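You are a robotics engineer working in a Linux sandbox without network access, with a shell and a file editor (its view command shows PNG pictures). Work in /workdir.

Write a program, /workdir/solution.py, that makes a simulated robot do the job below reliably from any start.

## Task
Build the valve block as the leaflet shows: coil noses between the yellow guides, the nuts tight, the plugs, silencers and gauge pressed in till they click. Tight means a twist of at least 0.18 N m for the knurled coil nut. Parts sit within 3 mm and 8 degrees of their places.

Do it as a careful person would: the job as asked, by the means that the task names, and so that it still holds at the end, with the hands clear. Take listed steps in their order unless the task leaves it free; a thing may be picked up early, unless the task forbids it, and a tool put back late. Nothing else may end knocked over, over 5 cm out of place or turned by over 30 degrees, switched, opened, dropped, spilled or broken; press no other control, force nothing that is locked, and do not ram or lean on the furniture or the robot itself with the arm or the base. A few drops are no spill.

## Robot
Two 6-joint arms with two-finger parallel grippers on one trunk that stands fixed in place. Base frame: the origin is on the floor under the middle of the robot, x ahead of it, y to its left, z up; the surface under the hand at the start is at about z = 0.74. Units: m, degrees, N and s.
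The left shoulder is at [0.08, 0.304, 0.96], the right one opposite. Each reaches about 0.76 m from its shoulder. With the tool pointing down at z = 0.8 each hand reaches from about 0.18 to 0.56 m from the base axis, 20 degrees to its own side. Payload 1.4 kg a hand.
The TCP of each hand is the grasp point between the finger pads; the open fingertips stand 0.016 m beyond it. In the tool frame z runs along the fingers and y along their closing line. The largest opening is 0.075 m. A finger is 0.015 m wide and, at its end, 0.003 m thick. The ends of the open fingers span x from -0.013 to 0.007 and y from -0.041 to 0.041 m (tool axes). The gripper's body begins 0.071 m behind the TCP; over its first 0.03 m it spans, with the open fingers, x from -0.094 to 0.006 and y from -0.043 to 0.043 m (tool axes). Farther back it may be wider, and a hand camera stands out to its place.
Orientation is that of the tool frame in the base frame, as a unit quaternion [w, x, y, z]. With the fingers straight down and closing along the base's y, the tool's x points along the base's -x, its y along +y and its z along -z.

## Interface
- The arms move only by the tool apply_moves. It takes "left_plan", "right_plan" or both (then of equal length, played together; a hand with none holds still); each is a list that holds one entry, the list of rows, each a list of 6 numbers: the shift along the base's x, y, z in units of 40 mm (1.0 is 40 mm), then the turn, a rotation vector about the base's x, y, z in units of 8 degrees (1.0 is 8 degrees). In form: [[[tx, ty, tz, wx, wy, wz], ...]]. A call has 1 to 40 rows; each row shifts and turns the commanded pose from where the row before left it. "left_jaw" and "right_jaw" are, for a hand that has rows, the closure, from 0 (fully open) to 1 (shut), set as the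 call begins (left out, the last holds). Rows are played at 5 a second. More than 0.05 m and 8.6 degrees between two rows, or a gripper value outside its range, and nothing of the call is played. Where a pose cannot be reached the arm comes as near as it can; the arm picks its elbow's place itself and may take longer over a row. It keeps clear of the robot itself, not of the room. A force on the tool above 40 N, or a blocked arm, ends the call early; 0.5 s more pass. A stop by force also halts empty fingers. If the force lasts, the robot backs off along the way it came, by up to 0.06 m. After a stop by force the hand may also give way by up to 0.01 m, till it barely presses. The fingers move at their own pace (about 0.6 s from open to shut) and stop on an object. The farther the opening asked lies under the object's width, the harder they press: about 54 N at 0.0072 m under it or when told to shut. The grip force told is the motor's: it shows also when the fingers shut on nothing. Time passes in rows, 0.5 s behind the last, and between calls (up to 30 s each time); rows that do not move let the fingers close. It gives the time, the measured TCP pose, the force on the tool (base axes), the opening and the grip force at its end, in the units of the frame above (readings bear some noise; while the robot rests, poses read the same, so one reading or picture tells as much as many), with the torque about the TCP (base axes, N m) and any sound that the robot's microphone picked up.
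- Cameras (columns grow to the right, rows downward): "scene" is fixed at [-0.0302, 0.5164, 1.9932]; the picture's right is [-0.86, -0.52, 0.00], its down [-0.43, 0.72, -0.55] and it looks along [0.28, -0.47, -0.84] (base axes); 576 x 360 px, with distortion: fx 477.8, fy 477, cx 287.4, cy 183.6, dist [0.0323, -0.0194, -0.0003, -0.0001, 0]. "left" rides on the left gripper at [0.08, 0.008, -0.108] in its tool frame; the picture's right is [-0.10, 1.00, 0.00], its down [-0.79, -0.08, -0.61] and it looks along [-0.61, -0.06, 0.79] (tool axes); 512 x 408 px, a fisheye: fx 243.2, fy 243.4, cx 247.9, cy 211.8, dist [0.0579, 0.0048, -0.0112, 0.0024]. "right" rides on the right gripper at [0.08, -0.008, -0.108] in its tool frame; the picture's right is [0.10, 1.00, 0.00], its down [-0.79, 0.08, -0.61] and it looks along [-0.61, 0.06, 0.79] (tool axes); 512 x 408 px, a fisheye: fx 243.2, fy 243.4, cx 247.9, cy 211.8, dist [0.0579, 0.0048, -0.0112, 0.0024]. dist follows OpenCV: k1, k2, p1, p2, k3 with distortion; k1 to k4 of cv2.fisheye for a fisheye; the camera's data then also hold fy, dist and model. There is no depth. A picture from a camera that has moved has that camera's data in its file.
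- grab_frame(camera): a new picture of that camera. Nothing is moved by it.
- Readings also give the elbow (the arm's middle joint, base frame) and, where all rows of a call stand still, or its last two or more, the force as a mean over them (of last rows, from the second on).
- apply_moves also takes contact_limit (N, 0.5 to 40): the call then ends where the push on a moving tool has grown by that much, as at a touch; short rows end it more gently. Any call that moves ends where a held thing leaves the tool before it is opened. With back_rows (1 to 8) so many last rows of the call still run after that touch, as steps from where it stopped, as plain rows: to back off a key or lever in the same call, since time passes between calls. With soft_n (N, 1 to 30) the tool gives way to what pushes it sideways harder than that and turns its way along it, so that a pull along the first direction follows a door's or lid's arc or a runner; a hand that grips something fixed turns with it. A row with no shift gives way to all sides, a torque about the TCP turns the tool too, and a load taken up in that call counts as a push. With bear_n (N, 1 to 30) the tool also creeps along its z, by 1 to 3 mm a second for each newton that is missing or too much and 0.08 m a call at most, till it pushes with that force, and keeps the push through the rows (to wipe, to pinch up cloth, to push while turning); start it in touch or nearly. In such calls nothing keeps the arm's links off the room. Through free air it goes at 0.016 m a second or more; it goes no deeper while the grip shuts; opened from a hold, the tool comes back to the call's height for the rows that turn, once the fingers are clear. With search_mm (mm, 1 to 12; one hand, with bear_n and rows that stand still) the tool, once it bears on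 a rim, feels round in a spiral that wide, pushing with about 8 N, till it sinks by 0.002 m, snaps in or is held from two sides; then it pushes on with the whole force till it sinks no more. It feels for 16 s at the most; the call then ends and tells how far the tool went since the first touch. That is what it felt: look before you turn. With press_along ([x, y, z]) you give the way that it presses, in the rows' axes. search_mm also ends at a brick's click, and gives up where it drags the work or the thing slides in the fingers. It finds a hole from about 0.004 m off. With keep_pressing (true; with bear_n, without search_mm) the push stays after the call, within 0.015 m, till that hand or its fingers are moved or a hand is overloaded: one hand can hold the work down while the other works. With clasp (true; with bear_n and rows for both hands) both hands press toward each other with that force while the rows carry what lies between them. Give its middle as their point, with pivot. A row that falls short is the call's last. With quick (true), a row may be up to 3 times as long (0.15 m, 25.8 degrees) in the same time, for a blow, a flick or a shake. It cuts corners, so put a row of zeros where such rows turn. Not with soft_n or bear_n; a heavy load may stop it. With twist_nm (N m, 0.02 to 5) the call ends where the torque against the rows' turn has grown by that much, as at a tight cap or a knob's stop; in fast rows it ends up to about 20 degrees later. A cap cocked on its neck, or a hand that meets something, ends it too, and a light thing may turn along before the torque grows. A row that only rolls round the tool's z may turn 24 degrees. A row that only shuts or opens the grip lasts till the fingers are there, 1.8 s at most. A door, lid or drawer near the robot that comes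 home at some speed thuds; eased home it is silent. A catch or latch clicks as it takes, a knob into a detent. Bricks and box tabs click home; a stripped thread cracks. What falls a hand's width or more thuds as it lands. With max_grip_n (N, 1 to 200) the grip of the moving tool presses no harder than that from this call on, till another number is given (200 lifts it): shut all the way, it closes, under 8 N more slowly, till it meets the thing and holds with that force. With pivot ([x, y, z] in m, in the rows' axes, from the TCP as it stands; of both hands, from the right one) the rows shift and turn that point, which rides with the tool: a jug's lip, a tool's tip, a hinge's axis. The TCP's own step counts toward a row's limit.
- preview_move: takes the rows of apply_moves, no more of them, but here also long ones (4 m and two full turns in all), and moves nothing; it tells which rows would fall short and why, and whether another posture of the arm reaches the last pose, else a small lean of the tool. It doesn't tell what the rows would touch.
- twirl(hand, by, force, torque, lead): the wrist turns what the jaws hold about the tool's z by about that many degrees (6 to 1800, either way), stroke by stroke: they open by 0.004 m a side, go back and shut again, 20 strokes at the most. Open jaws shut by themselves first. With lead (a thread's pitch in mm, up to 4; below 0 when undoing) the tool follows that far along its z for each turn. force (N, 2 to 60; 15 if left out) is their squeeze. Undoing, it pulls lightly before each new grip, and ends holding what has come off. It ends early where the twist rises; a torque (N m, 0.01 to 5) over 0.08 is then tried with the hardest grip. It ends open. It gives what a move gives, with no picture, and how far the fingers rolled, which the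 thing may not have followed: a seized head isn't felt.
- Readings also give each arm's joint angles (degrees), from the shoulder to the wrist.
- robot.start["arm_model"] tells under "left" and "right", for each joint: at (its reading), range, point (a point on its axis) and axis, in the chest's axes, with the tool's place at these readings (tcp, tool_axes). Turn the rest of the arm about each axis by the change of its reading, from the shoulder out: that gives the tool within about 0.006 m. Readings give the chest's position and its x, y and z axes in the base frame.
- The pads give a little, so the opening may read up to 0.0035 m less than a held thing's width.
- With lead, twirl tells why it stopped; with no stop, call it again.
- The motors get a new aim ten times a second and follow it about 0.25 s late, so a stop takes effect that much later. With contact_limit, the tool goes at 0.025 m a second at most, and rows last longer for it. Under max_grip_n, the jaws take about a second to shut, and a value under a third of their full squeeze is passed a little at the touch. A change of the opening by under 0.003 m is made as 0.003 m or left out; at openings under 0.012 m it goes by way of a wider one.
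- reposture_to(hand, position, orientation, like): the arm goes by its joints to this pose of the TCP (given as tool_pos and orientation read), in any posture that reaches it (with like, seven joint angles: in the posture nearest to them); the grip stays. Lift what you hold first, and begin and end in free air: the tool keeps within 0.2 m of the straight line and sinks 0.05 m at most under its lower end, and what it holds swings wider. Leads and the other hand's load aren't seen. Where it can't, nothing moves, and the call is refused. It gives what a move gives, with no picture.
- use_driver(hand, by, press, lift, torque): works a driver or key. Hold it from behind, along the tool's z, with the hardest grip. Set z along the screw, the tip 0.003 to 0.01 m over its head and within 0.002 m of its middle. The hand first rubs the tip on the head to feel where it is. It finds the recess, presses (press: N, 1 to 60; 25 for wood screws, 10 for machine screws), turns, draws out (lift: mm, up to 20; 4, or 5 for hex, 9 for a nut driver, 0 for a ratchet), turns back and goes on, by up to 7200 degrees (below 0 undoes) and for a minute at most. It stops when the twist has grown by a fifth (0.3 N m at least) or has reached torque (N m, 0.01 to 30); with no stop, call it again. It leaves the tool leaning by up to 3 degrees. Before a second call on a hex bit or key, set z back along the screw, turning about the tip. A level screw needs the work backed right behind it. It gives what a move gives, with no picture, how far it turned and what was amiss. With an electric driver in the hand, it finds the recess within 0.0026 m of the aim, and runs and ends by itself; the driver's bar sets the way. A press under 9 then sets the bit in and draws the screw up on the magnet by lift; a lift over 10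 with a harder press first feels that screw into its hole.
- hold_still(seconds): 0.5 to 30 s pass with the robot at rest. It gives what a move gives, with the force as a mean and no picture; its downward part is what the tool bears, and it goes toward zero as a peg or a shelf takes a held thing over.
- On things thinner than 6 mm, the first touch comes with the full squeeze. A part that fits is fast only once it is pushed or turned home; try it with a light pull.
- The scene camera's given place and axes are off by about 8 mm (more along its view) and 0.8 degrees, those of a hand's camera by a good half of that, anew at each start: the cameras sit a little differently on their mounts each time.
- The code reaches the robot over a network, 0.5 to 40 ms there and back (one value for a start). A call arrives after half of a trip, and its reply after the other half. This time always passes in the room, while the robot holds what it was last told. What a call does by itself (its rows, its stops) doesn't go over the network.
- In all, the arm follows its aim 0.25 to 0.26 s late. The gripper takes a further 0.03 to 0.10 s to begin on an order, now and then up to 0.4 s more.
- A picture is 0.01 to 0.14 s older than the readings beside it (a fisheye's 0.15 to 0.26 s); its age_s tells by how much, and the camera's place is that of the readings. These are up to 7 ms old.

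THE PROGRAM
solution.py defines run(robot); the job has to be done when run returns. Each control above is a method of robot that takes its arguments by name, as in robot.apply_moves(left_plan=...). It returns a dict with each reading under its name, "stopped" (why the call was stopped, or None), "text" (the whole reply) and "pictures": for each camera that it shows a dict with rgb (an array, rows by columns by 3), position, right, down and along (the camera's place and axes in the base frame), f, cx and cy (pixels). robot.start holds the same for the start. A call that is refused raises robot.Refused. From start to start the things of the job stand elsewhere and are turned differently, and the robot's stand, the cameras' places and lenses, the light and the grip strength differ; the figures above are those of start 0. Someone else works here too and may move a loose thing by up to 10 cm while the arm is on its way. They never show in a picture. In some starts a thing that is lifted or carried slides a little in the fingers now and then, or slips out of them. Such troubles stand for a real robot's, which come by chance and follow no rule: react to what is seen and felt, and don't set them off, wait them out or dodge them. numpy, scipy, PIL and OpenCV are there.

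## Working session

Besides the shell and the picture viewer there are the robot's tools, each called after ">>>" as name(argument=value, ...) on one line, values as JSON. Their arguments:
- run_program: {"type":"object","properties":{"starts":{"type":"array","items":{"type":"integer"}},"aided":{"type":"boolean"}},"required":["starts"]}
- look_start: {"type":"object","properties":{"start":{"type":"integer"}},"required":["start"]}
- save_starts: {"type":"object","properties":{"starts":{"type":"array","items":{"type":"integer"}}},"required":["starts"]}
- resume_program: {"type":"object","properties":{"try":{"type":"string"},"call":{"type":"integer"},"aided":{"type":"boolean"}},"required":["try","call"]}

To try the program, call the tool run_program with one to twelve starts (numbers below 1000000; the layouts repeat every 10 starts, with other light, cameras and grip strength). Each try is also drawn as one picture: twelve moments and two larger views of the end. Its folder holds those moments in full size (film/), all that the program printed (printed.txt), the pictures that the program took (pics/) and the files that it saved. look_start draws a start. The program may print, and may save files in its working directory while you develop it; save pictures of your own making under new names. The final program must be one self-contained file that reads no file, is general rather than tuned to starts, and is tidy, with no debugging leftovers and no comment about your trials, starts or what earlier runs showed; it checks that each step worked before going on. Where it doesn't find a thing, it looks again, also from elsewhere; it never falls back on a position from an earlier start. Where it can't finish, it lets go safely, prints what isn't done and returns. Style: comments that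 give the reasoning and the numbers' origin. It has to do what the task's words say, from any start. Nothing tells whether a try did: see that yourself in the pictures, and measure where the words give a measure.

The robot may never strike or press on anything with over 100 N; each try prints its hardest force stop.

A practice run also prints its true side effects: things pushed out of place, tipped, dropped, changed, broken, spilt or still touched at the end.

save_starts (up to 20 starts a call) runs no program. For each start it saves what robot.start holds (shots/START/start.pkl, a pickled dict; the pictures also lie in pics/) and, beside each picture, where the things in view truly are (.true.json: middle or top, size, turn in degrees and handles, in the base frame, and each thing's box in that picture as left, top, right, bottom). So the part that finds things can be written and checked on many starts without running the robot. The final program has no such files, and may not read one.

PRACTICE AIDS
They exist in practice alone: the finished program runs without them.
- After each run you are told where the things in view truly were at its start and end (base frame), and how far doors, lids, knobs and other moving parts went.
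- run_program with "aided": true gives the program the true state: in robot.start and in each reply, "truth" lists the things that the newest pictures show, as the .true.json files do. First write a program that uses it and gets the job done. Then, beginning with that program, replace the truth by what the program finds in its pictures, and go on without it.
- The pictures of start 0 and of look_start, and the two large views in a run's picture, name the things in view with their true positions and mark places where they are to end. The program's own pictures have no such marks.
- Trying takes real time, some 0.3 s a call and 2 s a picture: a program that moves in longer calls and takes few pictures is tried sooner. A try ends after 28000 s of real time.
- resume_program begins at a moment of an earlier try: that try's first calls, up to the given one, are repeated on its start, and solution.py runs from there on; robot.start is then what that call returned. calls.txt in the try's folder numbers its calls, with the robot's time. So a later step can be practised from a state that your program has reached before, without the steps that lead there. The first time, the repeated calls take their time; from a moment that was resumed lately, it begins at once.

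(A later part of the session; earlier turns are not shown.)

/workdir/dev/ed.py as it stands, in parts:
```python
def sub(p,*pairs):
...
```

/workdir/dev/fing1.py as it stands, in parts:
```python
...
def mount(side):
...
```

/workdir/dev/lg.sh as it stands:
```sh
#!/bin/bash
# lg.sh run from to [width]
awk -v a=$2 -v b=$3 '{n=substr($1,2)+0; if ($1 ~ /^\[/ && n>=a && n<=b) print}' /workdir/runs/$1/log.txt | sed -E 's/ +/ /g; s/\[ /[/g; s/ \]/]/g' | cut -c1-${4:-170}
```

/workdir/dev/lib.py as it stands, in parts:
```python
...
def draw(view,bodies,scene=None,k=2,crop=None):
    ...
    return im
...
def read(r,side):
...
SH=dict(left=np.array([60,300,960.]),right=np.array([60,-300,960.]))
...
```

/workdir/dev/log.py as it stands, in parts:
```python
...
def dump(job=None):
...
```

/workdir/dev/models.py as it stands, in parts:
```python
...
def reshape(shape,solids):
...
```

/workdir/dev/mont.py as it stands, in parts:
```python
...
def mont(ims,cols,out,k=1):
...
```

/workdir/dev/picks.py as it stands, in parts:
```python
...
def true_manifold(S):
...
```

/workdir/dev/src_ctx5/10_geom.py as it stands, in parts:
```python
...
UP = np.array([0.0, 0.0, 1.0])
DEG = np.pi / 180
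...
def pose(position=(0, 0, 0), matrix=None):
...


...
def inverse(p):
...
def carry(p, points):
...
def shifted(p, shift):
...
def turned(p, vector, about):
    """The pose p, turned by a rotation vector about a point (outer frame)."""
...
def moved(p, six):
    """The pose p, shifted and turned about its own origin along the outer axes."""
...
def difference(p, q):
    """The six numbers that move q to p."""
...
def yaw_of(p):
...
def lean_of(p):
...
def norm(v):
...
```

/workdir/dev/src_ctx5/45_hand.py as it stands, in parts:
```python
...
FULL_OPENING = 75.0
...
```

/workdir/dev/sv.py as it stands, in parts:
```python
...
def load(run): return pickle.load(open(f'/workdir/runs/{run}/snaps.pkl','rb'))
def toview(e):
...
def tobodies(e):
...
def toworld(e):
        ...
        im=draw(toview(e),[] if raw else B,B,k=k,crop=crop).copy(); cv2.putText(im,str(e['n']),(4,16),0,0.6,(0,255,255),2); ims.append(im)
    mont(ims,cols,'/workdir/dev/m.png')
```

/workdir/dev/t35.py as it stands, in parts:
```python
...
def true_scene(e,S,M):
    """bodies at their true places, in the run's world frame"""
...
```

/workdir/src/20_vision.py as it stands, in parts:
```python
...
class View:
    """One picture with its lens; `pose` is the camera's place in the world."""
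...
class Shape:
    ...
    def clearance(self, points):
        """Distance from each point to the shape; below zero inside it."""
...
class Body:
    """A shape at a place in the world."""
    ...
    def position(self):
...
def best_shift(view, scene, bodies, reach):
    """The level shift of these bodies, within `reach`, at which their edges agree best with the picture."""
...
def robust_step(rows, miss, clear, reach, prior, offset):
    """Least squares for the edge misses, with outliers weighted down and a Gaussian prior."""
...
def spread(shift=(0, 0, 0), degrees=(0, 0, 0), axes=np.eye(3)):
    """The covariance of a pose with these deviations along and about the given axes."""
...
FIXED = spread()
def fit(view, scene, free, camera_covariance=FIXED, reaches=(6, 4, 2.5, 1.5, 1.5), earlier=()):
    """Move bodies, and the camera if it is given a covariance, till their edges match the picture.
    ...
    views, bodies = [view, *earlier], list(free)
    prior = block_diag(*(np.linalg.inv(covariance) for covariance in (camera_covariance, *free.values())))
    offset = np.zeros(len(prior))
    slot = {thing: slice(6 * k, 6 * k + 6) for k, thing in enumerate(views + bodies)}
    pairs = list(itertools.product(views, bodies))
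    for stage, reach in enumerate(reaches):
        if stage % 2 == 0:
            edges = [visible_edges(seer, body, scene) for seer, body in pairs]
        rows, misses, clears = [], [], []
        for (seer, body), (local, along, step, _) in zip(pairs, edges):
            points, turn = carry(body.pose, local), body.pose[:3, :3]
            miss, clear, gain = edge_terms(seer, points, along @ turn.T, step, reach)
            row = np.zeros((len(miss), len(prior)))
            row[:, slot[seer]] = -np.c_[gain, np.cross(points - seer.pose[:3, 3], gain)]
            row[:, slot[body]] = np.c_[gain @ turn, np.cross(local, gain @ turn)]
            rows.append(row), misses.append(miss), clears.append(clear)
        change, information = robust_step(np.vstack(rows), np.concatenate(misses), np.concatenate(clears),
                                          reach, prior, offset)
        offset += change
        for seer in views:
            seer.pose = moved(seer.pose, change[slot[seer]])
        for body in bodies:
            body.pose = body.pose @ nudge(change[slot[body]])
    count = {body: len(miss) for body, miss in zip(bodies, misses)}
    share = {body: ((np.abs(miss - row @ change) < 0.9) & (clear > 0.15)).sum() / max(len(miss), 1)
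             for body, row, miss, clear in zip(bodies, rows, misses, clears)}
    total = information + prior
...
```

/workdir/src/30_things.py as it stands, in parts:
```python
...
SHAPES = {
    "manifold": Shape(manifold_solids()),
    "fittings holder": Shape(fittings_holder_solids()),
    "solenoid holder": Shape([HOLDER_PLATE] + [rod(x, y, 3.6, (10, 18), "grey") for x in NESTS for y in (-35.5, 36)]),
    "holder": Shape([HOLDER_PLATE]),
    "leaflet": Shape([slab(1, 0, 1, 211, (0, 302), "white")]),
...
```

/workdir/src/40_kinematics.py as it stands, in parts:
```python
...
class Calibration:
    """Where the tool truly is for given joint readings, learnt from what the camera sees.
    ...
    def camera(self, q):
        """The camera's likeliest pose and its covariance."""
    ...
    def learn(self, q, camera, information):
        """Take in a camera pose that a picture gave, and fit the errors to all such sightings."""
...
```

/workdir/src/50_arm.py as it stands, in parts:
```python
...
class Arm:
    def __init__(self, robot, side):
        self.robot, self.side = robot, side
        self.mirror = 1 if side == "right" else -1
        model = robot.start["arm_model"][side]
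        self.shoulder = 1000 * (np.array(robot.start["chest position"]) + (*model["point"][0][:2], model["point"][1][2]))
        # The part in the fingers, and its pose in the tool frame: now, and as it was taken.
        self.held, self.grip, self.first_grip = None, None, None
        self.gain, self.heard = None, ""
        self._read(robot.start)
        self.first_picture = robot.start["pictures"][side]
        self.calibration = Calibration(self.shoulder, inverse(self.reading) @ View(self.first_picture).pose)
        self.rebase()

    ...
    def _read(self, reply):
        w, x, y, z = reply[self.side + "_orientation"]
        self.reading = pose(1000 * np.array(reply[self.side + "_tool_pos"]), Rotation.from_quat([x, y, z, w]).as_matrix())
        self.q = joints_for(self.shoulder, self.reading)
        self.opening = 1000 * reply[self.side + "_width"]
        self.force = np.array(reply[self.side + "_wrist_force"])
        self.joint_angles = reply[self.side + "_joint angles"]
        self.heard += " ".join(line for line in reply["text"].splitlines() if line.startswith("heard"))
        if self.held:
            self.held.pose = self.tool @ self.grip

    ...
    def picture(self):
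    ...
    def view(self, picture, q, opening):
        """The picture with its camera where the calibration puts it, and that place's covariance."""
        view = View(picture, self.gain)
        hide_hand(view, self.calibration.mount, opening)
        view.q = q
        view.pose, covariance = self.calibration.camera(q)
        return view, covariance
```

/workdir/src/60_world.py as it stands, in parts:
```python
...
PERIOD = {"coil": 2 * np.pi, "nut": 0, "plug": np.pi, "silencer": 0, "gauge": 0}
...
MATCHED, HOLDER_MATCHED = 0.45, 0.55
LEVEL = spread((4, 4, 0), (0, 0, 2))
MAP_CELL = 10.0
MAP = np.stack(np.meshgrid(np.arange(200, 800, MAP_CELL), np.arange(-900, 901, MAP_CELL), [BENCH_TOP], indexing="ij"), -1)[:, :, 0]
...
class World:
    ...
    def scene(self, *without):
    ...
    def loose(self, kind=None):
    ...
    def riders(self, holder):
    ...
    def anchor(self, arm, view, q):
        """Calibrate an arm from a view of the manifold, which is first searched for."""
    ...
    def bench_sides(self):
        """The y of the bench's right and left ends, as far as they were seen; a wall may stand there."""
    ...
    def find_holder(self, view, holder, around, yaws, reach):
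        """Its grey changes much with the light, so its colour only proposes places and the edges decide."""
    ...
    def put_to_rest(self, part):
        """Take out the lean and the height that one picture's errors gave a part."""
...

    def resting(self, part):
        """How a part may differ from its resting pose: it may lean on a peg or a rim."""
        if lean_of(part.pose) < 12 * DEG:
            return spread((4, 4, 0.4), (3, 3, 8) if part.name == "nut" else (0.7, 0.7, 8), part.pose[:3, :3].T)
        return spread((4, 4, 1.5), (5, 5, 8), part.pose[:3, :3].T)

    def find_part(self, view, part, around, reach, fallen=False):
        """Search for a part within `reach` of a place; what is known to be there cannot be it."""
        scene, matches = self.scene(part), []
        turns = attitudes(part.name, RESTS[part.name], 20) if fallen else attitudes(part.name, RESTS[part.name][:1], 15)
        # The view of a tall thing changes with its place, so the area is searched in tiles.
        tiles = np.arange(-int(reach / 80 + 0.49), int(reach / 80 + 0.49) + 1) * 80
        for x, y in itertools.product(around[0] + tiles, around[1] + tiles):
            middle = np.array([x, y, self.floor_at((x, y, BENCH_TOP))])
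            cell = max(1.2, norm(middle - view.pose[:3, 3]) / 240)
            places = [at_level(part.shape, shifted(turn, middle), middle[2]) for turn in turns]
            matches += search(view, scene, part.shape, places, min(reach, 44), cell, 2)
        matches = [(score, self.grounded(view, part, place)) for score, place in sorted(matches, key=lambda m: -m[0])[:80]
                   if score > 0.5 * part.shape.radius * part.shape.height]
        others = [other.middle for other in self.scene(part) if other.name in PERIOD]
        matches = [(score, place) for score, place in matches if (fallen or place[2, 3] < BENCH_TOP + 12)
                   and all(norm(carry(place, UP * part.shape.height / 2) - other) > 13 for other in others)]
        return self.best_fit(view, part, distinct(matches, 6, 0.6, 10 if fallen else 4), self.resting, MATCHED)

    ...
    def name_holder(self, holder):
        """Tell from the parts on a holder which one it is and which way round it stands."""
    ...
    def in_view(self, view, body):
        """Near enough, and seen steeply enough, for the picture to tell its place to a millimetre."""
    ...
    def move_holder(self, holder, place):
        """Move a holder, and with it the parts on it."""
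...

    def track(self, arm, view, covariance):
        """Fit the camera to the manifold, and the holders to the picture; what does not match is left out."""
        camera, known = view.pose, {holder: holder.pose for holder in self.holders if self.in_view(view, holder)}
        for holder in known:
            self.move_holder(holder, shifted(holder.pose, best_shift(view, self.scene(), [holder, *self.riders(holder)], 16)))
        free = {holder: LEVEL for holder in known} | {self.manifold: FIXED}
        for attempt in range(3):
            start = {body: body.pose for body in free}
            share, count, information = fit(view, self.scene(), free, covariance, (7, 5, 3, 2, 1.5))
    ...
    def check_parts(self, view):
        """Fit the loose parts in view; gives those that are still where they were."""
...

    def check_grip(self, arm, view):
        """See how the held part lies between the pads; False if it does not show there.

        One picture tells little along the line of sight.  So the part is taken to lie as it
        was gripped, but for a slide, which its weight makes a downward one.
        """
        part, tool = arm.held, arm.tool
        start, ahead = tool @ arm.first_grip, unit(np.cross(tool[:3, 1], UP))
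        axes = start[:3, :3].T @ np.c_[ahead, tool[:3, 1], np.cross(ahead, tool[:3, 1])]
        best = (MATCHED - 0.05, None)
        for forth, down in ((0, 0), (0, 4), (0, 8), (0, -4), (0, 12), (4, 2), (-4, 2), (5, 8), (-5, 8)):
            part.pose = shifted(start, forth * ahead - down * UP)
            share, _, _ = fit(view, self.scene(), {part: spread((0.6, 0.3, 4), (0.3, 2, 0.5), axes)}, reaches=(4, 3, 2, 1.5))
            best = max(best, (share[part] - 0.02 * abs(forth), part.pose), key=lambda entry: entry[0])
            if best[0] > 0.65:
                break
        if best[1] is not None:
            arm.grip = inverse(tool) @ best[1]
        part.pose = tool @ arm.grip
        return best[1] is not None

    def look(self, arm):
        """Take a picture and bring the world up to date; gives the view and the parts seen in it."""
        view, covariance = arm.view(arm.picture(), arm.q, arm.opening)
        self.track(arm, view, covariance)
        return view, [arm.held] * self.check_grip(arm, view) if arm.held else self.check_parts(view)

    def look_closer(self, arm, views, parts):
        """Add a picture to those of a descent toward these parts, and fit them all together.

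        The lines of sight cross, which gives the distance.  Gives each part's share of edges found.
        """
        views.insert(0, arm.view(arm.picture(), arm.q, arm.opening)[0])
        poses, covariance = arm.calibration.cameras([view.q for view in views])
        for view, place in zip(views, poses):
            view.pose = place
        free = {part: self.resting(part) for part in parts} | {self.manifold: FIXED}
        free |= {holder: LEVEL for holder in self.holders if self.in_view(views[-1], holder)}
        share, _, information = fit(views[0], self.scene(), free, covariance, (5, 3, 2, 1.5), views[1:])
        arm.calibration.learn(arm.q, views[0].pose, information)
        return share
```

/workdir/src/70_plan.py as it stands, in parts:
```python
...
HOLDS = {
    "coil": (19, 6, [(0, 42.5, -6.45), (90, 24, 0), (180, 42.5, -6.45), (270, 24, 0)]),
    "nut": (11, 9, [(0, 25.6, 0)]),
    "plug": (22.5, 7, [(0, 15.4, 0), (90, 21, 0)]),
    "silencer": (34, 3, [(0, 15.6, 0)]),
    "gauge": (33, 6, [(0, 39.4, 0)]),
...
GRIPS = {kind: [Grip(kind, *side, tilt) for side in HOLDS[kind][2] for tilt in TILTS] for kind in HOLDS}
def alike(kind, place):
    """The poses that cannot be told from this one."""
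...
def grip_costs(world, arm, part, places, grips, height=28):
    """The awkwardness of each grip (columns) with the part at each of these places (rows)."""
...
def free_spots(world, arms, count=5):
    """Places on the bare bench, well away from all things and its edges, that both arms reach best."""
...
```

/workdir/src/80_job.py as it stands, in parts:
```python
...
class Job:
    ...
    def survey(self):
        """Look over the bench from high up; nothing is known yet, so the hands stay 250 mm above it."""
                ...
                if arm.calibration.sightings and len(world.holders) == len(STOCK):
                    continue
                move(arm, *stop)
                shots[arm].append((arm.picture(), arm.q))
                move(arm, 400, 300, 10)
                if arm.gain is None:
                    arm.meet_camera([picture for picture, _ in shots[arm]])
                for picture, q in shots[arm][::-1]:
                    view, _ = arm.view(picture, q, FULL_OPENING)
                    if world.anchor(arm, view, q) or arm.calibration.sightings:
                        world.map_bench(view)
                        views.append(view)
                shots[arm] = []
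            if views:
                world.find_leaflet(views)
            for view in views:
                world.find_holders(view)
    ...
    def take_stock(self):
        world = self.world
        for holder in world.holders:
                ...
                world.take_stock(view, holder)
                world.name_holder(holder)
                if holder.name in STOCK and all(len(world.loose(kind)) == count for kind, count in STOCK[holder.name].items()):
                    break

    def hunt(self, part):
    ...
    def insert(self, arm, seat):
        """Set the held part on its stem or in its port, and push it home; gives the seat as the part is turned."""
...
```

```bash
cd /workdir; cp -r src dev/src_ctx6; cat dev/ed.py; python3 - <<'E'
import sys; sys.path.insert(0,'dev')
from ed import sub
sub('src/20_vision.py',
'''            rows.append(row), misses.append(miss), clears.append(clear)
        change, information = robust_step(np.vstack(rows), np.concatenate(misses), np.concatenate(clears),
                                          reach, prior, offset)
''','''            # The points of one body share the errors of its model, and far points those of the lens.
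            weight = np.minimum(1, 220 / norm(points - seer.pose[:3, 3])) ** 3 * min(1, 150 / max(len(miss), 1))
            rows.append(row), misses.append(miss), clears.append(clear), weights.append(weight * clear)
        change, information = robust_step(np.vstack(rows), np.concatenate(misses), np.concatenate(weights),
                                          reach, prior, offset)
''',
'''        rows, misses, clears = [], [], []
''','''        rows, misses, clears, weights = [], [], [], []
''')
s=open('src/60_world.py').read()
a=s.index('    def track('); b=s.index('    def check_grip(')
s=s[:a]+'''    def match(self, view, covariance, bodies):
        """Fit the camera and these bodies to the picture, leaving all where they were.

        In a new posture the camera's height may be 8 mm off, more than edges can bridge, so
        other heights are tried.  Gives the poses found, and what `fit` gives.
        """
        start, best = {thing: thing.pose for thing in (view, *self.holders, *self.parts)}, (-1,)
        for rise in (0, 7, -7):
            view.pose = shifted(view.pose, UP * rise)
            for holder in set(bodies) & set(self.holders):
                self.move_holder(holder, shifted(holder.pose, best_shift(view, self.scene(), [holder, *self.riders(holder)], 16)))
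            share, count, information = fit(view, self.scene(), {body: self.freedom(body) for body in bodies},
                                            covariance, (7, 5, 3, 2, 1.5))
            quality = np.average(list(share.values()), weights=np.clip(list(count.values()), 1e-3, 150)) - 0.05 * bool(rise)
            best = max(best, (quality, {thing: thing.pose for thing in start}, share, count, information), key=lambda entry: entry[0])
            for thing, place in start.items():
                thing.pose = place
            if best[0] > 0.68:
                break
        return best[1:]

    def track(self, arm, view, covariance):
        """Bring the camera and the loose things in view up to date; gives the parts that were found."""
        for part in self.loose():
            self.put_to_rest(part)
        dropped = []
        for attempt in range(3):
            bodies = [body for body in (*self.holders, *self.loose()) if self.in_view(view, body)] + [self.manifold]
            bodies = [body for body in bodies if body not in dropped]
            if not bodies:
                break
            poses, share, count, information = self.match(view, covariance, bodies)
            lost = [body for body in bodies if body.name not in PERIOD and share[body] < MATCHED and count[body] > 0]
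            if not lost:
                view.pose = poses[view]
                arm.calibration.learn(arm.q, view.pose, information)
                for holder in self.holders:
                    self.move_holder(holder, poses[holder])
                seen = [part for part in self.loose() if part in bodies and share[part] > MATCHED + 0.05 and count[part] >= 20]
                for part in seen:
                    part.pose = poses[part]
                return seen
            for body in lost:
                if body is self.manifold:
                    found = not attempt and count[body] > 300 and self.anchor(arm, view, arm.q)
                else:
                    found = not attempt and count[body] > 60 and self.find_holder(view, body, body.pose, np.arange(-40, 41, 8) * DEG, 130)
                dropped += [] if found else [body]
        return []

'''+s[b:]
open('src/60_world.py','w').write(s)
sub('src/60_world.py',
'''        self.track(arm, view, covariance)
        return view, [arm.held] * self.check_grip(arm, view) if arm.held else self.check_parts(view)
''','''        seen = self.track(arm, view, covariance)
        return view, seen + [arm.held] * bool(arm.held and self.check_grip(arm, view))
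''',
'''    def resting(self, part):
        """How a part may differ from its resting pose: it may lean on a peg or a rim."""
        if lean_of(part.pose) < 12 * DEG:
            return spread((4, 4, 0.4), (3, 3, 8) if part.name == "nut" else (0.7, 0.7, 8), part.pose[:3, :3].T)
        return spread((4, 4, 1.5), (5, 5, 8), part.pose[:3, :3].T)
''','''    def freedom(self, body):
        """How a body may differ from where it is thought to be; a nut may lean on its peg."""
        if body.name not in PERIOD:
            return FIXED if body is self.manifold else spread((4, 4, 0), (0, 0, 2))
        if lean_of(body.pose) < 12 * DEG:
            return spread((4, 4, 0.4), (3, 3, 8) if body.name == "nut" else (0.7, 0.7, 8), body.pose[:3, :3].T)
        return spread((4, 4, 1.5), (5, 5, 8), body.pose[:3, :3].T)
''',
'''self.resting, MATCHED)''','''self.freedom, MATCHED)''',
'''        free = {part: self.resting(part) for part in parts} | {self.manifold: FIXED}
        free |= {holder: LEVEL for holder in self.holders if self.in_view(views[-1], holder)}
        share, _, information = fit(views[0], self.scene(), free, covariance, (5, 3, 2, 1.5), views[1:])
''','''        bodies = [*parts, self.manifold, *(holder for holder in self.holders if self.in_view(views[-1], holder))]
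        share, _, information = fit(views[0], self.scene(), {body: self.freedom(body) for body in bodies},
                                    covariance, (5, 3, 2, 1.5), views[1:])
''',
'''LEVEL = spread((4, 4, 0), (0, 0, 2))
''','')
E
cat > dev/t37.py <<'E'
import sys,os,glob
from t35 import *
import types
def loadsrc(d):
    m=types.ModuleType('m')
    for f in sorted(glob.glob(d+'/*.py')): exec(compile(open(f).read(),f,'exec'),m.__dict__)
    return m
OLD=loadsrc('/workdir/dev/src_ctx6'); NEW=loadsrc('/workdir/src')
def reference(e,S,M):
    v=toview(e); B=true_scene(e,S,M); W=World(); H=[b for b in B if 'holder' in b.name and W.in_view(v,b) and norm(b.position[:2]-v.pose[:2,3])<230]
    if not H: return None
    h=H[0]; W.holders=H; W.parts=[b for b in B if b.name in HOLDS]; R=W.riders(h); best=(0,)
    if not R: return None
    for dz in(0,6,-6,12,-12):
        v.pose=shifted(e['cam'],UP*dz); v.pose=shifted(v.pose,-best_shift(v,B,[h,*R],16)); keep=[b.pose for b in R]
        sh,c,_=OLD.fit(v,B,{h:FIXED}|{b:spread((.5,.5,.3),(.5,.5,1)) for b in R},spread([8]*3,[1]*3),(6,4,3,2,1.5,1.5))
        for b,p in zip(R,keep): b.pose=p
        best=max(best,(sum(sh[b]*c[b] for b in sh)/sum(c.values()),v.pose),key=lambda x:x[0])
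        if best[0]>.7: break
    return (best[1],B,h,R) if best[0]>.6 else None
if __name__=='__main__':
  rng=np.random.default_rng(0); E={'old':[],'new':[]}
  for run in sys.argv[1:]:
    S=load(run); M,res,n=true_manifold(S); k=0
    for i,e in enumerate(S):
        if any(b[2]=='held' for b in e['bodies']) or e['tool'][2,3]<820: continue
        r=reference(e,S,M)
        if not r: continue
        cam,B,h,R=r; k+=1
        if k>7: break
        target=min(R,key=lambda b:norm(b.position[:2]-e['tool'][:2,3])); want=carry(inverse(cam),target.position)
        for trial in range(2):
            dc=rng.normal(size=6)*np.r_[3,3,6,[.5*DEG]*3]; dh=turned(pose(np.r_[rng.normal(size=2)*3,0]),UP*rng.normal()*1.5*DEG,h.position); line=''
            for name,m in(('old',OLD),('new',NEW)):
                W=m.World(); C={b:m.Body(b.name,m.SHAPES[b.name],dh@b.pose if b in(h,*R) else b.pose) for b in B}
                W.manifold=m.Body('manifold',m.SHAPES['manifold'],e['bodies'][0][1]); W.holders=[c for c in C.values() if 'holder' in c.name]; W.parts=[c for c in C.values() if c.name in HOLDS]
                for nm,p,st in e['bodies']:
                    if st=='home': W.parts.append(m.Body(nm,m.SHAPES[nm],p)); W.parts[-1].state=st
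                v=toview(e); v.pose=moved(cam,dc); arm=types.SimpleNamespace(q=None,calibration=types.SimpleNamespace(learn=lambda *a:0)); t=time.time()
                seen=W.track(arm,v,spread([3,3,5],[.5]*3))
                if name=='old': seen=W.check_parts(v)
                err=cam[:3,:3]@(carry(inverse(v.pose),C[target].position)-want); E[name].append((*err,norm(difference(v.pose,cam)[3:5])/DEG,C[target] in seen,time.time()-t))
                line+=f" {name} {err.round(1)} {C[target] in seen}"
            if max(norm(np.array(E[n][-1][:3])) for n in E)>3: print(run,e['n'],target.name,f'dz{dc[2]:.0f}',line)
  for n in E: a=np.array(E[n]); print(n,len(a),'median',np.median(np.abs(a),0),'p90',np.percentile(np.abs(a),90,0),'seen',a[:,4].mean(),'bad',(norm(a[:,:3])>3).mean())
E
cd dev; export OMP_NUM_THREADS=1; (python3 t37.py 013_start1{0,1,2,3,4} > /tmp/a.txt 2>&1 &  python3 t37.py 013_start1{5,6,7,8,9} > /tmp/b.txt 2>&1; wait); cat /tmp/a.txt /tmp/b.txt | cut -c1-200
```

```text
def sub(p,*pairs):
    if isinstance(pairs[0],str): pairs=list(zip(pairs[::2],pairs[1::2]))
    p='/workdir/'+p; s=open(p).read()
    for a,b in pairs:
        assert s.count(a)==1,(p,a,s.count(a)); s=s.replace(a,b)
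    open(p,'w').write(s)
013_start10 15 nut dz0  old [ 2.7 -2.7 -8.7] True new [-0.3 -0.2 -0. ] True
013_start10 20 coil dz12  old [-0.7 -1.3 -4.9] False new [ 1.7  1.2 -1.4] True
013_start10 64 coil dz11  old [ -3.6   8.7 -10.8] False new [-2.8  8.5 -0.7] False
013_start10 64 coil dz-7  old [-2.5 -0.5  2.4] True new [-0.6  0.1  0.4] True
013_start11 90 coil dz-5  old [-3.2 -0.8  2.7] True new [-1.1  0.2  0.7] True
013_start12 20 coil dz-7  old [ -5.4 -11.2   7. ] False new [-0.6 -0.9 -0.1] False
013_start13 165 silencer dz-1  old [-2.2 -0.9 -0.5] False new [-3.3 -1.1  0.8] False
013_start13 165 silencer dz12  old [ 5.9 -1.6 -9.9] False new [ 0.5 -0.1 -1. ] False
013_start14 42 coil dz11  old [ 0.9 -6.1 -0.7] False new [ 0.3 -0.3 -0. ] True
old 64 median [0.48 0.46 0.52 0.44 1.   0.15] p90 [2.02 0.94 2.25 0.91 1.   0.71] seen 0.90625 bad 0.125
new 64 median [0.4  0.26 0.53 0.41 1.   0.19] p90 [1.07 1.06 1.14 0.75 1.   0.99] seen 0.90625 bad 0.03125
/workdir/dev/t37.py:18: RuntimeWarning: invalid value encountered in scalar divide
  best=max(best,(sum(sh[b]*c[b] for b in sh)/sum(c.values()),v.pose),key=lambda x:x[0])
013_start15 20 coil dz12  old [ 1.8 -3.4 -7.8] False new [ 0.6  0.2 -0.4] True
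013_start15 64 coil dz11  old [-0.3 11.6 -4.2] False new [-0.4  0.4  0.1] True
013_start16 15 nut dz7  old [ 1.6 -1.1 -2.8] True new [ 1.  -0.6 -1.2] True
013_start16 20 coil dz11  old [ 1.9  4.1 -4. ] True new [ 0.5  0.2 -0. ] True
013_start16 78 plug dz-4  old [ 2.2 -0.1 -4.9] False new [ 2.1 -0.1 -4.9] False
013_start16 78 plug dz8  old [ 2.2 -0.3 -5.1] False new [ 1.7 -0.3 -5.6] False
013_start16 103 nut dz-11  old [-1.2 -0.2  0.6] True new [-2.4 -1.3  1.9] True
013_start18 41 coil dz12  old [  2.3   1.1 -11.6] True new [ 0.2  0.2 -0.5] True
013_start19 113 nut dz-2  old [-1.4 -1.3  1.1] True new [-1.9 -1.9  2. ] True
old 70 median [0.37 0.34 0.57 0.39 1.   0.14] p90 [1.46 1.16 2.05 0.77 1.   0.33] seen 0.9142857142857143 bad 0.1
new 70 median [0.29 0.25 0.39 0.37 1.   0.2 ] p90 [1.22 0.77 1.34 0.79 1.   1.3 ] seen 0.9428571428571428 bad 0.05714285714285714
```

```bash
cd /workdir/dev; cat > /tmp/v.py <<'E'
import sys; sys.path.insert(0,'/workdir/dev')
from sv import *
ims=[]
for a in sys.argv[2:]:
    run,n=a.split(':'); S=load(run); e=min(S,key=lambda e:abs(e['n']-int(n))); B=tobodies(e)
    im=draw(toview(e),B,B,k=1).copy(); cv2.putText(im,a,(4,16),0,0.6,(0,255,255),2); ims.append(im)
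mont(ims,int(sys.argv[1]),'/workdir/dev/m.png')
E
cp /tmp/v.py sw.py; python3 sw.py 3 013_start16:78 013_start12:20 013_start13:165 013_start10:64 013_start12:15 013_start12:44
```

```text
(no output)
```

View /workdir/dev/m.png

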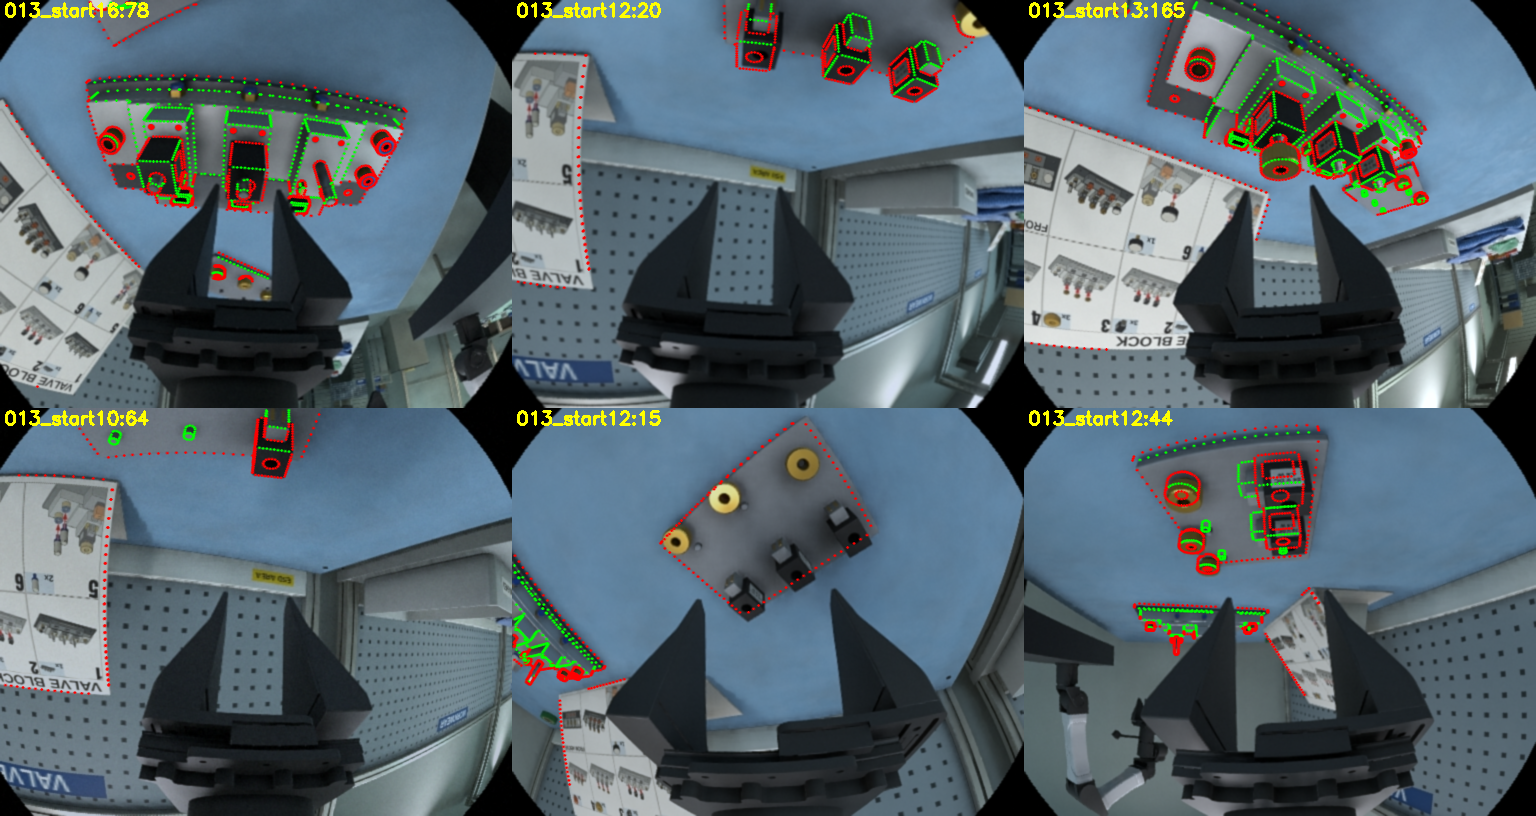

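```bash
cd /workdir; python3 - <<'E'
import sys; sys.path.insert(0,'dev')
from ed import sub
sub('src/50_arm.py',
'''        """The picture with its camera where the calibration puts it, and that place's covariance."""
''','''        """The picture, with its camera where the calibration puts it."""
''',
'''        view.pose, covariance = self.calibration.camera(q)
        return view, covariance
''','''        view.pose, view.covariance = self.calibration.camera(q)
        return view
''')
sub('src/60_world.py',
'''    def match(self, view, covariance, bodies):''','''    def match(self, view, bodies):''',
'''                                            covariance, (7, 5, 3, 2, 1.5))''','''                                            view.covariance, (7, 5, 3, 2, 1.5))''',
'''    def track(self, arm, view, covariance):''','''    def track(self, arm, view):''',
'''self.match(view, covariance, bodies)''','''self.match(view, bodies)''',
'''        view, covariance = arm.view(arm.picture(), arm.q, arm.opening)
        seen = self.track(arm, view, covariance)
''','''        view = arm.view(arm.picture(), arm.q, arm.opening)
        seen = self.track(arm, view)
''',
'''arm.view(arm.picture(), arm.q, arm.opening)[0])''','''arm.view(arm.picture(), arm.q, arm.opening))''')
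sub('src/80_job.py',
'''                    view, _ = arm.view(picture, q, FULL_OPENING)''','''                    view = arm.view(picture, q, FULL_OPENING)''',
'''                world.name_holder(holder)
''','''                world.name_holder(holder)
                # With its parts and nests known, the holder tells the camera's height far better.
                world.track(self.working, view)
''')
E
cat > dev/fake.py <<'E'
from lib import *
import json
class Out(Exception): pass
class Fake:
    """perfect arms; pictures come from a recorded run"""
    class Refused(Exception): pass
    def __init__(s,run):
        n=int(run.split('start')[1]); s.start=pickle.load(open(f'/workdir/shots/{n}/start.pkl','rb')); s.P=[]
        s.cmd={k:read(s.start,k) for k in SH}; s.mount={k:inverse(s.cmd[k])@View(s.start['pictures'][k]).pose for k in SH}; s.w={k:.075 for k in SH}
        for f in sorted(glob.glob(f'/workdir/runs/{run}/pics/*.json')):
            b=os.path.basename(f)
            if b.startswith('000') or 'true' in b: continue
            s.P.append((b[4:-5],f))
        s.at=dict(s.cmd)
    def pic(s,f):
        p=json.load(open(f)); p['rgb']=cv2.imread(f[:-4]+'png')[:,:,::-1].copy(); return p
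    def reply(s):
        r=dict(text='',stopped=None)
        for k in SH:
            t=s.cmd[k]
            if s.P and s.P[0][0]==k:
                u=View(s.pic(s.P[0][1])).pose@inverse(s.mount[k]); s.gap=norm(difference(u,t)[:3]); t=u
            x,y,z,w=Rotation.from_matrix(t[:3,:3]).as_quat()
            r|={k+'_orientation':[w,x,y,z],k+'_tool_pos':t[:3,3]/1e3,k+'_width':s.w[k],k+'_wrist_force':[0,0,0],k+'_joint angles':[0]*7,k+'_moment':[0,0,0]}
        return r
    def apply_moves(s,**k):
        for side in SH:
            for row in k.get(side+'_plan',[[]])[0]: s.cmd[side]=moved(s.cmd[side],np.array(row)*np.repeat([40,8*DEG],3))
            if side+'_jaw' in k: s.w[side]=.075*(1-k[side+'_jaw'])
        return s.reply()
    def reposture_to(s,**k):
        r=s.reply()
        for side in SH: r[side+'_orientation'],r[side+'_tool_pos']=s.start[side+'_orientation'],s.start[side+'_tool_pos']
        return r
    def grab_frame(s,camera):
        if not s.P or s.P[0][0]!=camera: raise Out
        return dict(pictures={camera:s.pic(s.P.pop(0)[1])})
def started(run):
    j=Job(Fake(run)); j.survey(); j.take_stock(); return j
E
cat > dev/t38.py <<'E'
from fake import *
ims=[]
for run in sys.argv[1:]:
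    try: j=started(run)
    except Out: print(run,'out of pictures'); continue
    w=j.world; sp=free_spots(w,j.arms); print(run,[h.name for h in w.holders],len(w.parts),'sides',w.bench_sides(),'spots',[tuple(s[:2,3]) for s in sp])
    for a in j.arms: a.robot=None
    pickle.dump((w.bare,[(b.name,b.pose,b.state) for b in w.scene()],[(a.side,a.shoulder,a.calibration.__dict__) for a in j.arms]),open(f'/tmp/w{run[-2:]}.pkl','wb'))
    im=np.repeat(w.bare[...,None]*np.uint8(200),3,2)
    for b in w.scene(): im[b.shape.clearance(carry(inverse(b.pose),MAP.reshape(-1,3)+5*UP)).reshape(MAP.shape[:2])<3]=(0,0,255)
    cv2.imwrite(f'/tmp/bare{run[-2:]}.png',cv2.resize(im[::-1,::-1],None,fx=3,fy=3,interpolation=0))
E
cd dev; export OMP_NUM_THREADS=1; (python3 t38.py 013_start1{0,1,2,3,4} > /tmp/a.txt 2>&1 &  python3 t38.py 013_start1{5,6,7,8,9} > /tmp/b.txt 2>&1; wait); cat /tmp/a.txt /tmp/b.txt | sed 's/np.float64//g' | cut -c1-250; python3 -c "
import cv2,glob;from mont import mont
mont([cv2.imread(f) for f in sorted(glob.glob('/tmp/bare*.png'))],2,'m.png')"
```

```text
013_start10 ['solenoid holder', 'fittings holder'] 12 sides ((-860.0), (440.0)) spots [((290.0), (0.0)), ((280.0), (110.0)), ((400.0), (-10.0)), ((290.0), (220.0)), ((390.0), (100.0))]
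013_start11 ['fittings holder', 'solenoid holder'] 12 sides ((-570.0), (740.0)) spots [((290.0), (0.0)), ((300.0), (110.0)), ((290.0), (-120.0)), ((400.0), (-10.0)), ((310.0), (220.0))]
013_start12 ['solenoid holder', 'fittings holder'] 11 sides ((-770.0), (550.0)) spots [((290.0), (0.0)), ((400.0), (-10.0)), ((300.0), (110.0)), ((510.0), (0.0)), ((300.0), (230.0))]
013_start13 out of pictures
013_start14 ['fittings holder', 'solenoid holder'] 12 sides ((-620.0), (690.0)) spots [((280.0), (0.0)), ((290.0), (110.0)), ((290.0), (-110.0)), ((390.0), (60.0)), ((280.0), (220.0))]
013_start15 ['fittings holder', 'solenoid holder'] 12 sides ((-640.0), (670.0)) spots [((280.0), (0.0)), ((290.0), (-110.0)), ((290.0), (110.0)), ((400.0), (120.0)), ((280.0), (220.0))]
013_start16 ['solenoid holder', 'fittings holder'] 12 sides ((-870.0), (480.0)) spots [((320.0), (10.0)), ((430.0), (0.0)), ((310.0), (120.0)), ((410.0), (180.0)), ((520.0), (-80.0))]
013_start17 out of pictures
013_start18 out of pictures
013_start19 ['solenoid holder', 'fittings holder'] 12 sides ((-760.0), (560.0)) spots [((310.0), (10.0)), ((320.0), (120.0)), ((300.0), (-100.0)), ((420.0), (30.0)), ((330.0), (230.0))]
```

View /workdir/dev/m.png

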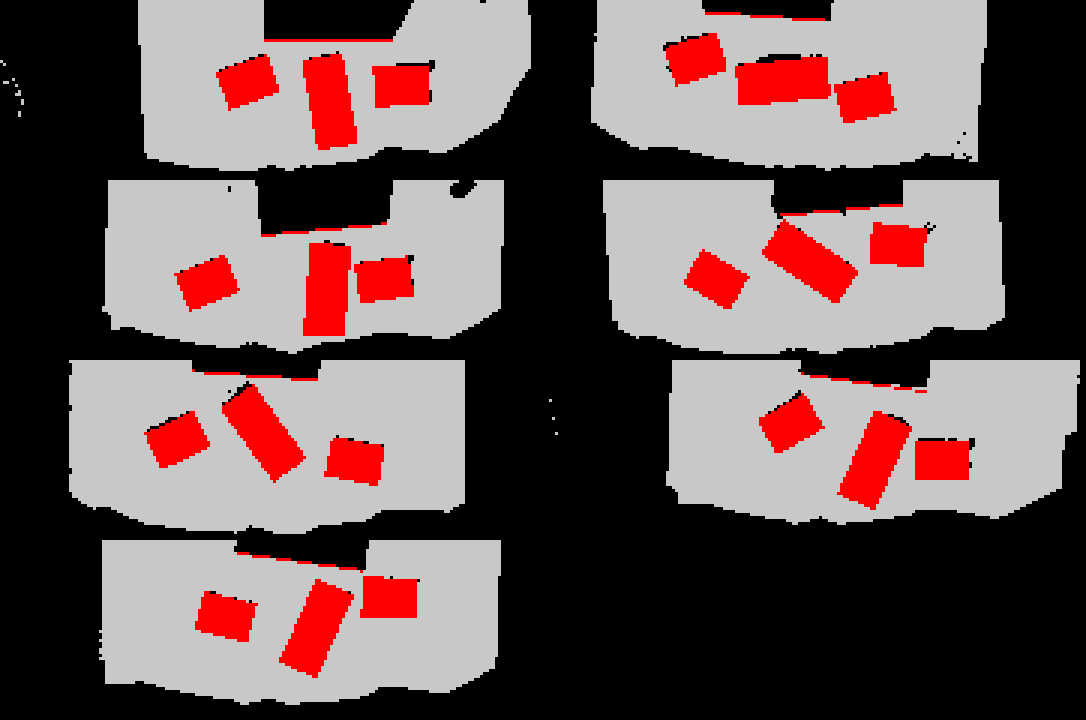

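```bash
cd /workdir/dev; cat > t39.py <<'E'
from fake import *
import fake
_fit=fit
def show(w): return ' '.join(f'{b.name[:4]}{b.position[:2].round()}' for b in w.holders)
for run in sys.argv[1:]:
    j=Job(Fake(run)); w=j.world
    _t=World.track
    def tr(s,arm,view):
        c=view.pose; r=_t(s,arm,view); print('  track',arm.side,'moved',difference(view.pose,c)*D6,'seen',len(r),'of',len(s.parts),show(s)); return r
    World.track=tr
    try: j.survey(); print(run,'surveyed',show(w),'left',len(j.arms[0].robot.P)); j.take_stock()
    except Out: print('OUT')
    World.track=_t
    print([(k,len(w.loose(k))) for k in HOLDS])
E
python3 t39.py 013_start12 013_start13 013_start17 013_start18; for s in 13 17 18; do ./lg.sh 013_start$s 1 24 | grep -E "look|take_stock|build" | cut -c1-80; done
```

```text
013_start12 surveyed hold[451. 210.] hold[ 460. -374.] left 9
  track left moved [-1.06 -1.13  0.19  0.18 -0.09  0.1 ] seen 0 of 0 hold[450. 213.] hold[ 460. -374.]
  track left moved [-1.54 -0.35 -0.93  0.06 -0.42  0.05] seen 6 of 6 sole[450. 213.] hold[ 460. -374.]
  track right moved [-1.59 -1.59 -2.46  0.34  0.12  0.07] seen 0 of 6 sole[450. 213.] hold[ 461. -374.]
  track right moved [-0.83  0.31 -0.18 -0.04 -0.17 -0.14] seen 5 of 11 sole[450. 213.] fitt[ 462. -375.]
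  track right moved [ 2.49  1.31 -4.27 -0.8  -0.07 -0.07] seen 3 of 11 sole[455. 214.] fitt[ 462. -375.]
  track right moved [ 0.29  0.16 -0.16 -0.08  0.   -0.01] seen 3 of 11 sole[455. 214.] fitt[ 462. -375.]
  track right moved [ 0.07 -0.04 -0.87 -0.04 -0.11 -0.03] seen 2 of 11 sole[453. 215.] fitt[ 462. -375.]
  track right moved [ 0.45  0.26 -0.4  -0.1   0.07 -0.01] seen 2 of 11 sole[451. 214.] fitt[ 462. -375.]
[('coil', 3), ('nut', 3), ('plug', 3), ('silencer', 1), ('gauge', 1)]
013_start13 surveyed hold[ 509. -183.] hold[562. 400.] left 111
OUT
[('coil', 0), ('nut', 0), ('plug', 0), ('silencer', 0), ('gauge', 0)]
013_start17 surveyed hold[549. 410.] hold[ 539. -156.] left 113
OUT
[('coil', 0), ('nut', 0), ('plug', 0), ('silencer', 0), ('gauge', 0)]
OUT
[('coil', 0), ('nut', 0), ('plug', 0), ('silencer', 0), ('gauge', 0)]
[12 24] take_stock
[12 24] look_at 230 0
[15 37] look ho0.52/103 ma0.71/1370 seen 0 sh-1.00 tool [506.7 -173.4 874.2] 
[15 37] look_at 230 0
[18 52] look ho0.82/105 ma0.73/429 seen 0 sh-1.00 tool [540.8 396. 867.9] 
[18 52] build
[20 84] look so0.76/54 ma0.67/612 seen 6 sh0.95 tool [589.1 342.5 842.] ERR [1.7
[22 86] look co0.95/119 co0.93/174 co0.76/174 nu0.54/37 nu0.48/73 nu0.61/72 ma0.
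[24 88] look co0.96/118 co0.91/174 co0.76/175 nu0.69/32 nu0.52/73 nu0.61/72 ma0.
[12 24] take_stock
[12 24] look_at 230 0
[15 39] look ho0.80/102 ma0.73/1018 seen 0 sh-1.00 tool [530.8 -152.1 862.7] 
[15 39] look_at 230 45
[17 47] look fi0.62/406 ma0.58/96 seen 5 sh-1.00 tool [533. -159.7 860.8] 
[17 47] look_at 230 -45
[19 51] look fi0.73/416 ma0.76/703 seen 5 sh-1.00 tool [534.6 -145.7 866.5] 
[19 51] look_at 230 0
[22 63] look ho0.51/101 ma0.74/691 seen 0 sh-1.00 tool [543.2 401.9 871.5] 
[22 63] look_at 230 45
[24 75] look so0.59/143 ma0.98/46 seen 5 sh-1.00 tool [552.6 397.7 870.3] 
[24 75] build
[12 27] take_stock
[12 27] look_at 230 0
[15 40] look ho0.69/78 ma0.70/1094 seen 0 sh-1.00 tool [480.3 65.7 867.4] 
[15 40] look_at 230 0
[18 58] look ho0.76/100 ma0.76/1067 seen 0 sh-1.00 tool [429.5 -430.3 871.1] 
[18 58] build
[20 69] look so0.80/60 seen 6 sh0.97 tool [511.3 97.1 841.4] ERR [-2.4 -1.3 0.1]
[22 71] look co0.98/119 co0.89/109 co0.91/175 nu0.53/72 nu0.47/64 nu0.60/73 so0.
[24 73] look co0.88/119 co0.93/109 co0.86/174 nu0.51/72 nu0.46/71 nu0.49/77 so0.
```

```bash
cd /workdir/dev; cat > /tmp/p.py <<'E'
import sys; sys.path.insert(0,'/workdir/dev')
from sv import *
import types
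S=load('013_start12'); e=min(S,key=lambda e:abs(e['n']-44)); W=toworld(e); W.bare=pickle.load(open('/tmp/w12.pkl','rb'))[0]
for b in W.scene(): print(b.name,b.state,b.position,round(yaw_of(b.pose)/DEG))
arms=[types.SimpleNamespace(side=s,mirror=m,shoulder=SH[s],calibration=Calibration(SH[s],e['mount'])) for s,m in(('left',-1),('right',1))]
for part in W.loose('coil'):
    for a in arms: print(part.position,a.side,grip_costs(W,a,part,alike('coil',part.pose),GRIPS['coil']).min())
E
python3 /tmp/p.py
```

```text
manifold loose [ 428. -186.  740.] -4
leaflet loose [ 627.5 -175.5  746. ] 5
solenoid holder loose [450.26 214.37 740.  ] -68
fittings holder loose [ 460.54 -374.24  740.  ] -82
coil home [ 487.54 -163.88  802.18] -3
coil loose [460.85 283.64 750.  ] -68
coil loose [483.64 227.7  750.  ] -68
nut loose [425.37 129.17 750.05] 0
nut loose [395.94 256.45 750.  ] 0
nut loose [404.71 180.08 750.22] 0
plug loose [ 426.98 -380.67  750.03] 98
plug loose [ 435.69 -441.42  750.03] 99
plug loose [ 418.48 -320.34  750.  ] 100
silencer loose [ 493.18 -371.19  749.99] 0
silencer loose [ 484.19 -311.2   750.  ] 0
gauge loose [ 502.16 -432.19  750.1 ] 0
[460.85 283.64 750.  ] left 0.927950460076019
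[460.85 283.64 750.  ] right inf
[483.64 227.7  750.  ] left 0.9279503970734091
[483.64 227.7  750.  ] right 2.689836183982278
```

```bash
cd /workdir/dev; cat > t39.py <<'E'
from fake import *
import lib
def show(w): return ' '.join(f'{b.name[:4]}{b.position[:2].round()}' for b in w.holders)
_bf=World.best_fit
def bf(s,view,body,matches,cov,enough):
    out=[]; p0=body.pose
    for wt,pl in matches:
        body.pose=pl; sh,c,_=lib.fit(view,s.scene(body)+[body],{body:cov(body)},reaches=(4,3,2,1.5)); out.append(f'{body.position[:2].round()} w{wt:.0f} {sh[body]:.2f}/{c[body]}')
    body.pose=p0; r=_bf(s,view,body,matches,cov,enough)
    if not r or 'holder' in body.name: print('   ',body.name,r,*out); s.bad=view
    return r
World.best_fit=bf
ims=[]
for run in sys.argv[1:]:
    j=Job(Fake(run)); w=j.world; print(run)
    try:
        j.survey(); print('surveyed',show(w)); j.arms[0].robot.P=j.arms[0].robot.P[:2]
        if '17' in run: w.holders.reverse()
        j.take_stock()
    except Out: print('OUT')
    ims.append(draw(w.bad,w.scene(),k=1))
mont(ims,3,'m.png')
E
python3 t39.py 013_start12 013_start17 013_start18 | cut -c1-220
```

```text
013_start12
    holder True [451. 210.] w8 0.79/90 [453. 210.] w8 0.13/89 [418. 212.] w7 0.18/72 [449. 211.] w7 0.14/123 [425. 211.] w7 0.11/76
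    holder False [ 448. -289.] w6 0.45/56 [ 462. -288.] w6 0.16/56 [ 432. -289.] w5 0.10/52
    holder False [451. 673.] w8 0.19/114 [451. 676.] w8 0.04/112 [447. 680.] w8 0.02/84 [448. 682.] w8 0.01/114 [419. 680.] w8 0.03/101
    holder True [ 460. -374.] w8 0.87/97 [ 450. -373.] w8 0.08/90 [ 434. -354.] w8 0.75/69 [ 445. -378.] w8 0.14/65 [ 441. -386.] w8 0.11/85
surveyed hold[451. 210.] hold[ 460. -374.]
    holder True [450. 213.] w8 0.76/102 [449. 213.] w8 0.60/105 [449. 211.] w7 0.08/78 [452. 217.] w7 0.06/105 [443. 205.] w7 0.04/77
    plug False
    silencer False
    gauge False
    holder True [ 461. -374.] w8 0.67/99 [ 461. -374.] w7 0.66/99 [ 466. -364.] w6 0.07/92 [ 467. -383.] w6 0.05/99 [ 474. -373.] w6 0.08/102
    silencer False [ 508. -438.] w240 0.20/91 [ 493. -439.] w234 0.23/93
    fittings holder False [ 462. -375.] w8 0.49/364 [ 470. -367.] w6 0.05/476 [ 475. -374.] w6 0.03/525
OUT
013_start17
    holder True [ 539. -156.] w8 0.72/123 [549. 410.] w8 0.78/125 [ 544. -163.] w8 0.17/124 [ 543. -159.] w8 0.16/96 [ 572. -145.] w8 0.66/111
    holder True [ 539. -156.] w8 0.72/123 [ 544. -163.] w8 0.17/124 [ 543. -159.] w8 0.16/96 [ 572. -145.] w8 0.66/111 [ 547. -162.] w7 0.06/126
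surveyed hold[549. 410.] hold[ 539. -156.]
    holder True [ 540. -152.] w8 0.84/102 [ 540. -152.] w8 0.84/102 [ 543. -162.] w7 0.10/105 [ 543. -154.] w7 0.07/97 [ 557. -153.] w7 0.06/100
    coil False
    nut False
    gauge False
    gauge False
OUT
013_start18
    holder True [474.  98.] w8 0.83/105 [477. 108.] w8 0.27/125 [472. 109.] w7 0.10/105 [472. 104.] w7 0.10/126 [ 375. -389.] w7 0.97/38
    holder True [ 375. -389.] w7 0.97/38 [ 402. -410.] w7 0.95/38 [ 367. -380.] w6 0.19/37 [ 375. -402.] w6 0.13/45 [ 389. -371.] w6 0.11/19
OUT
```

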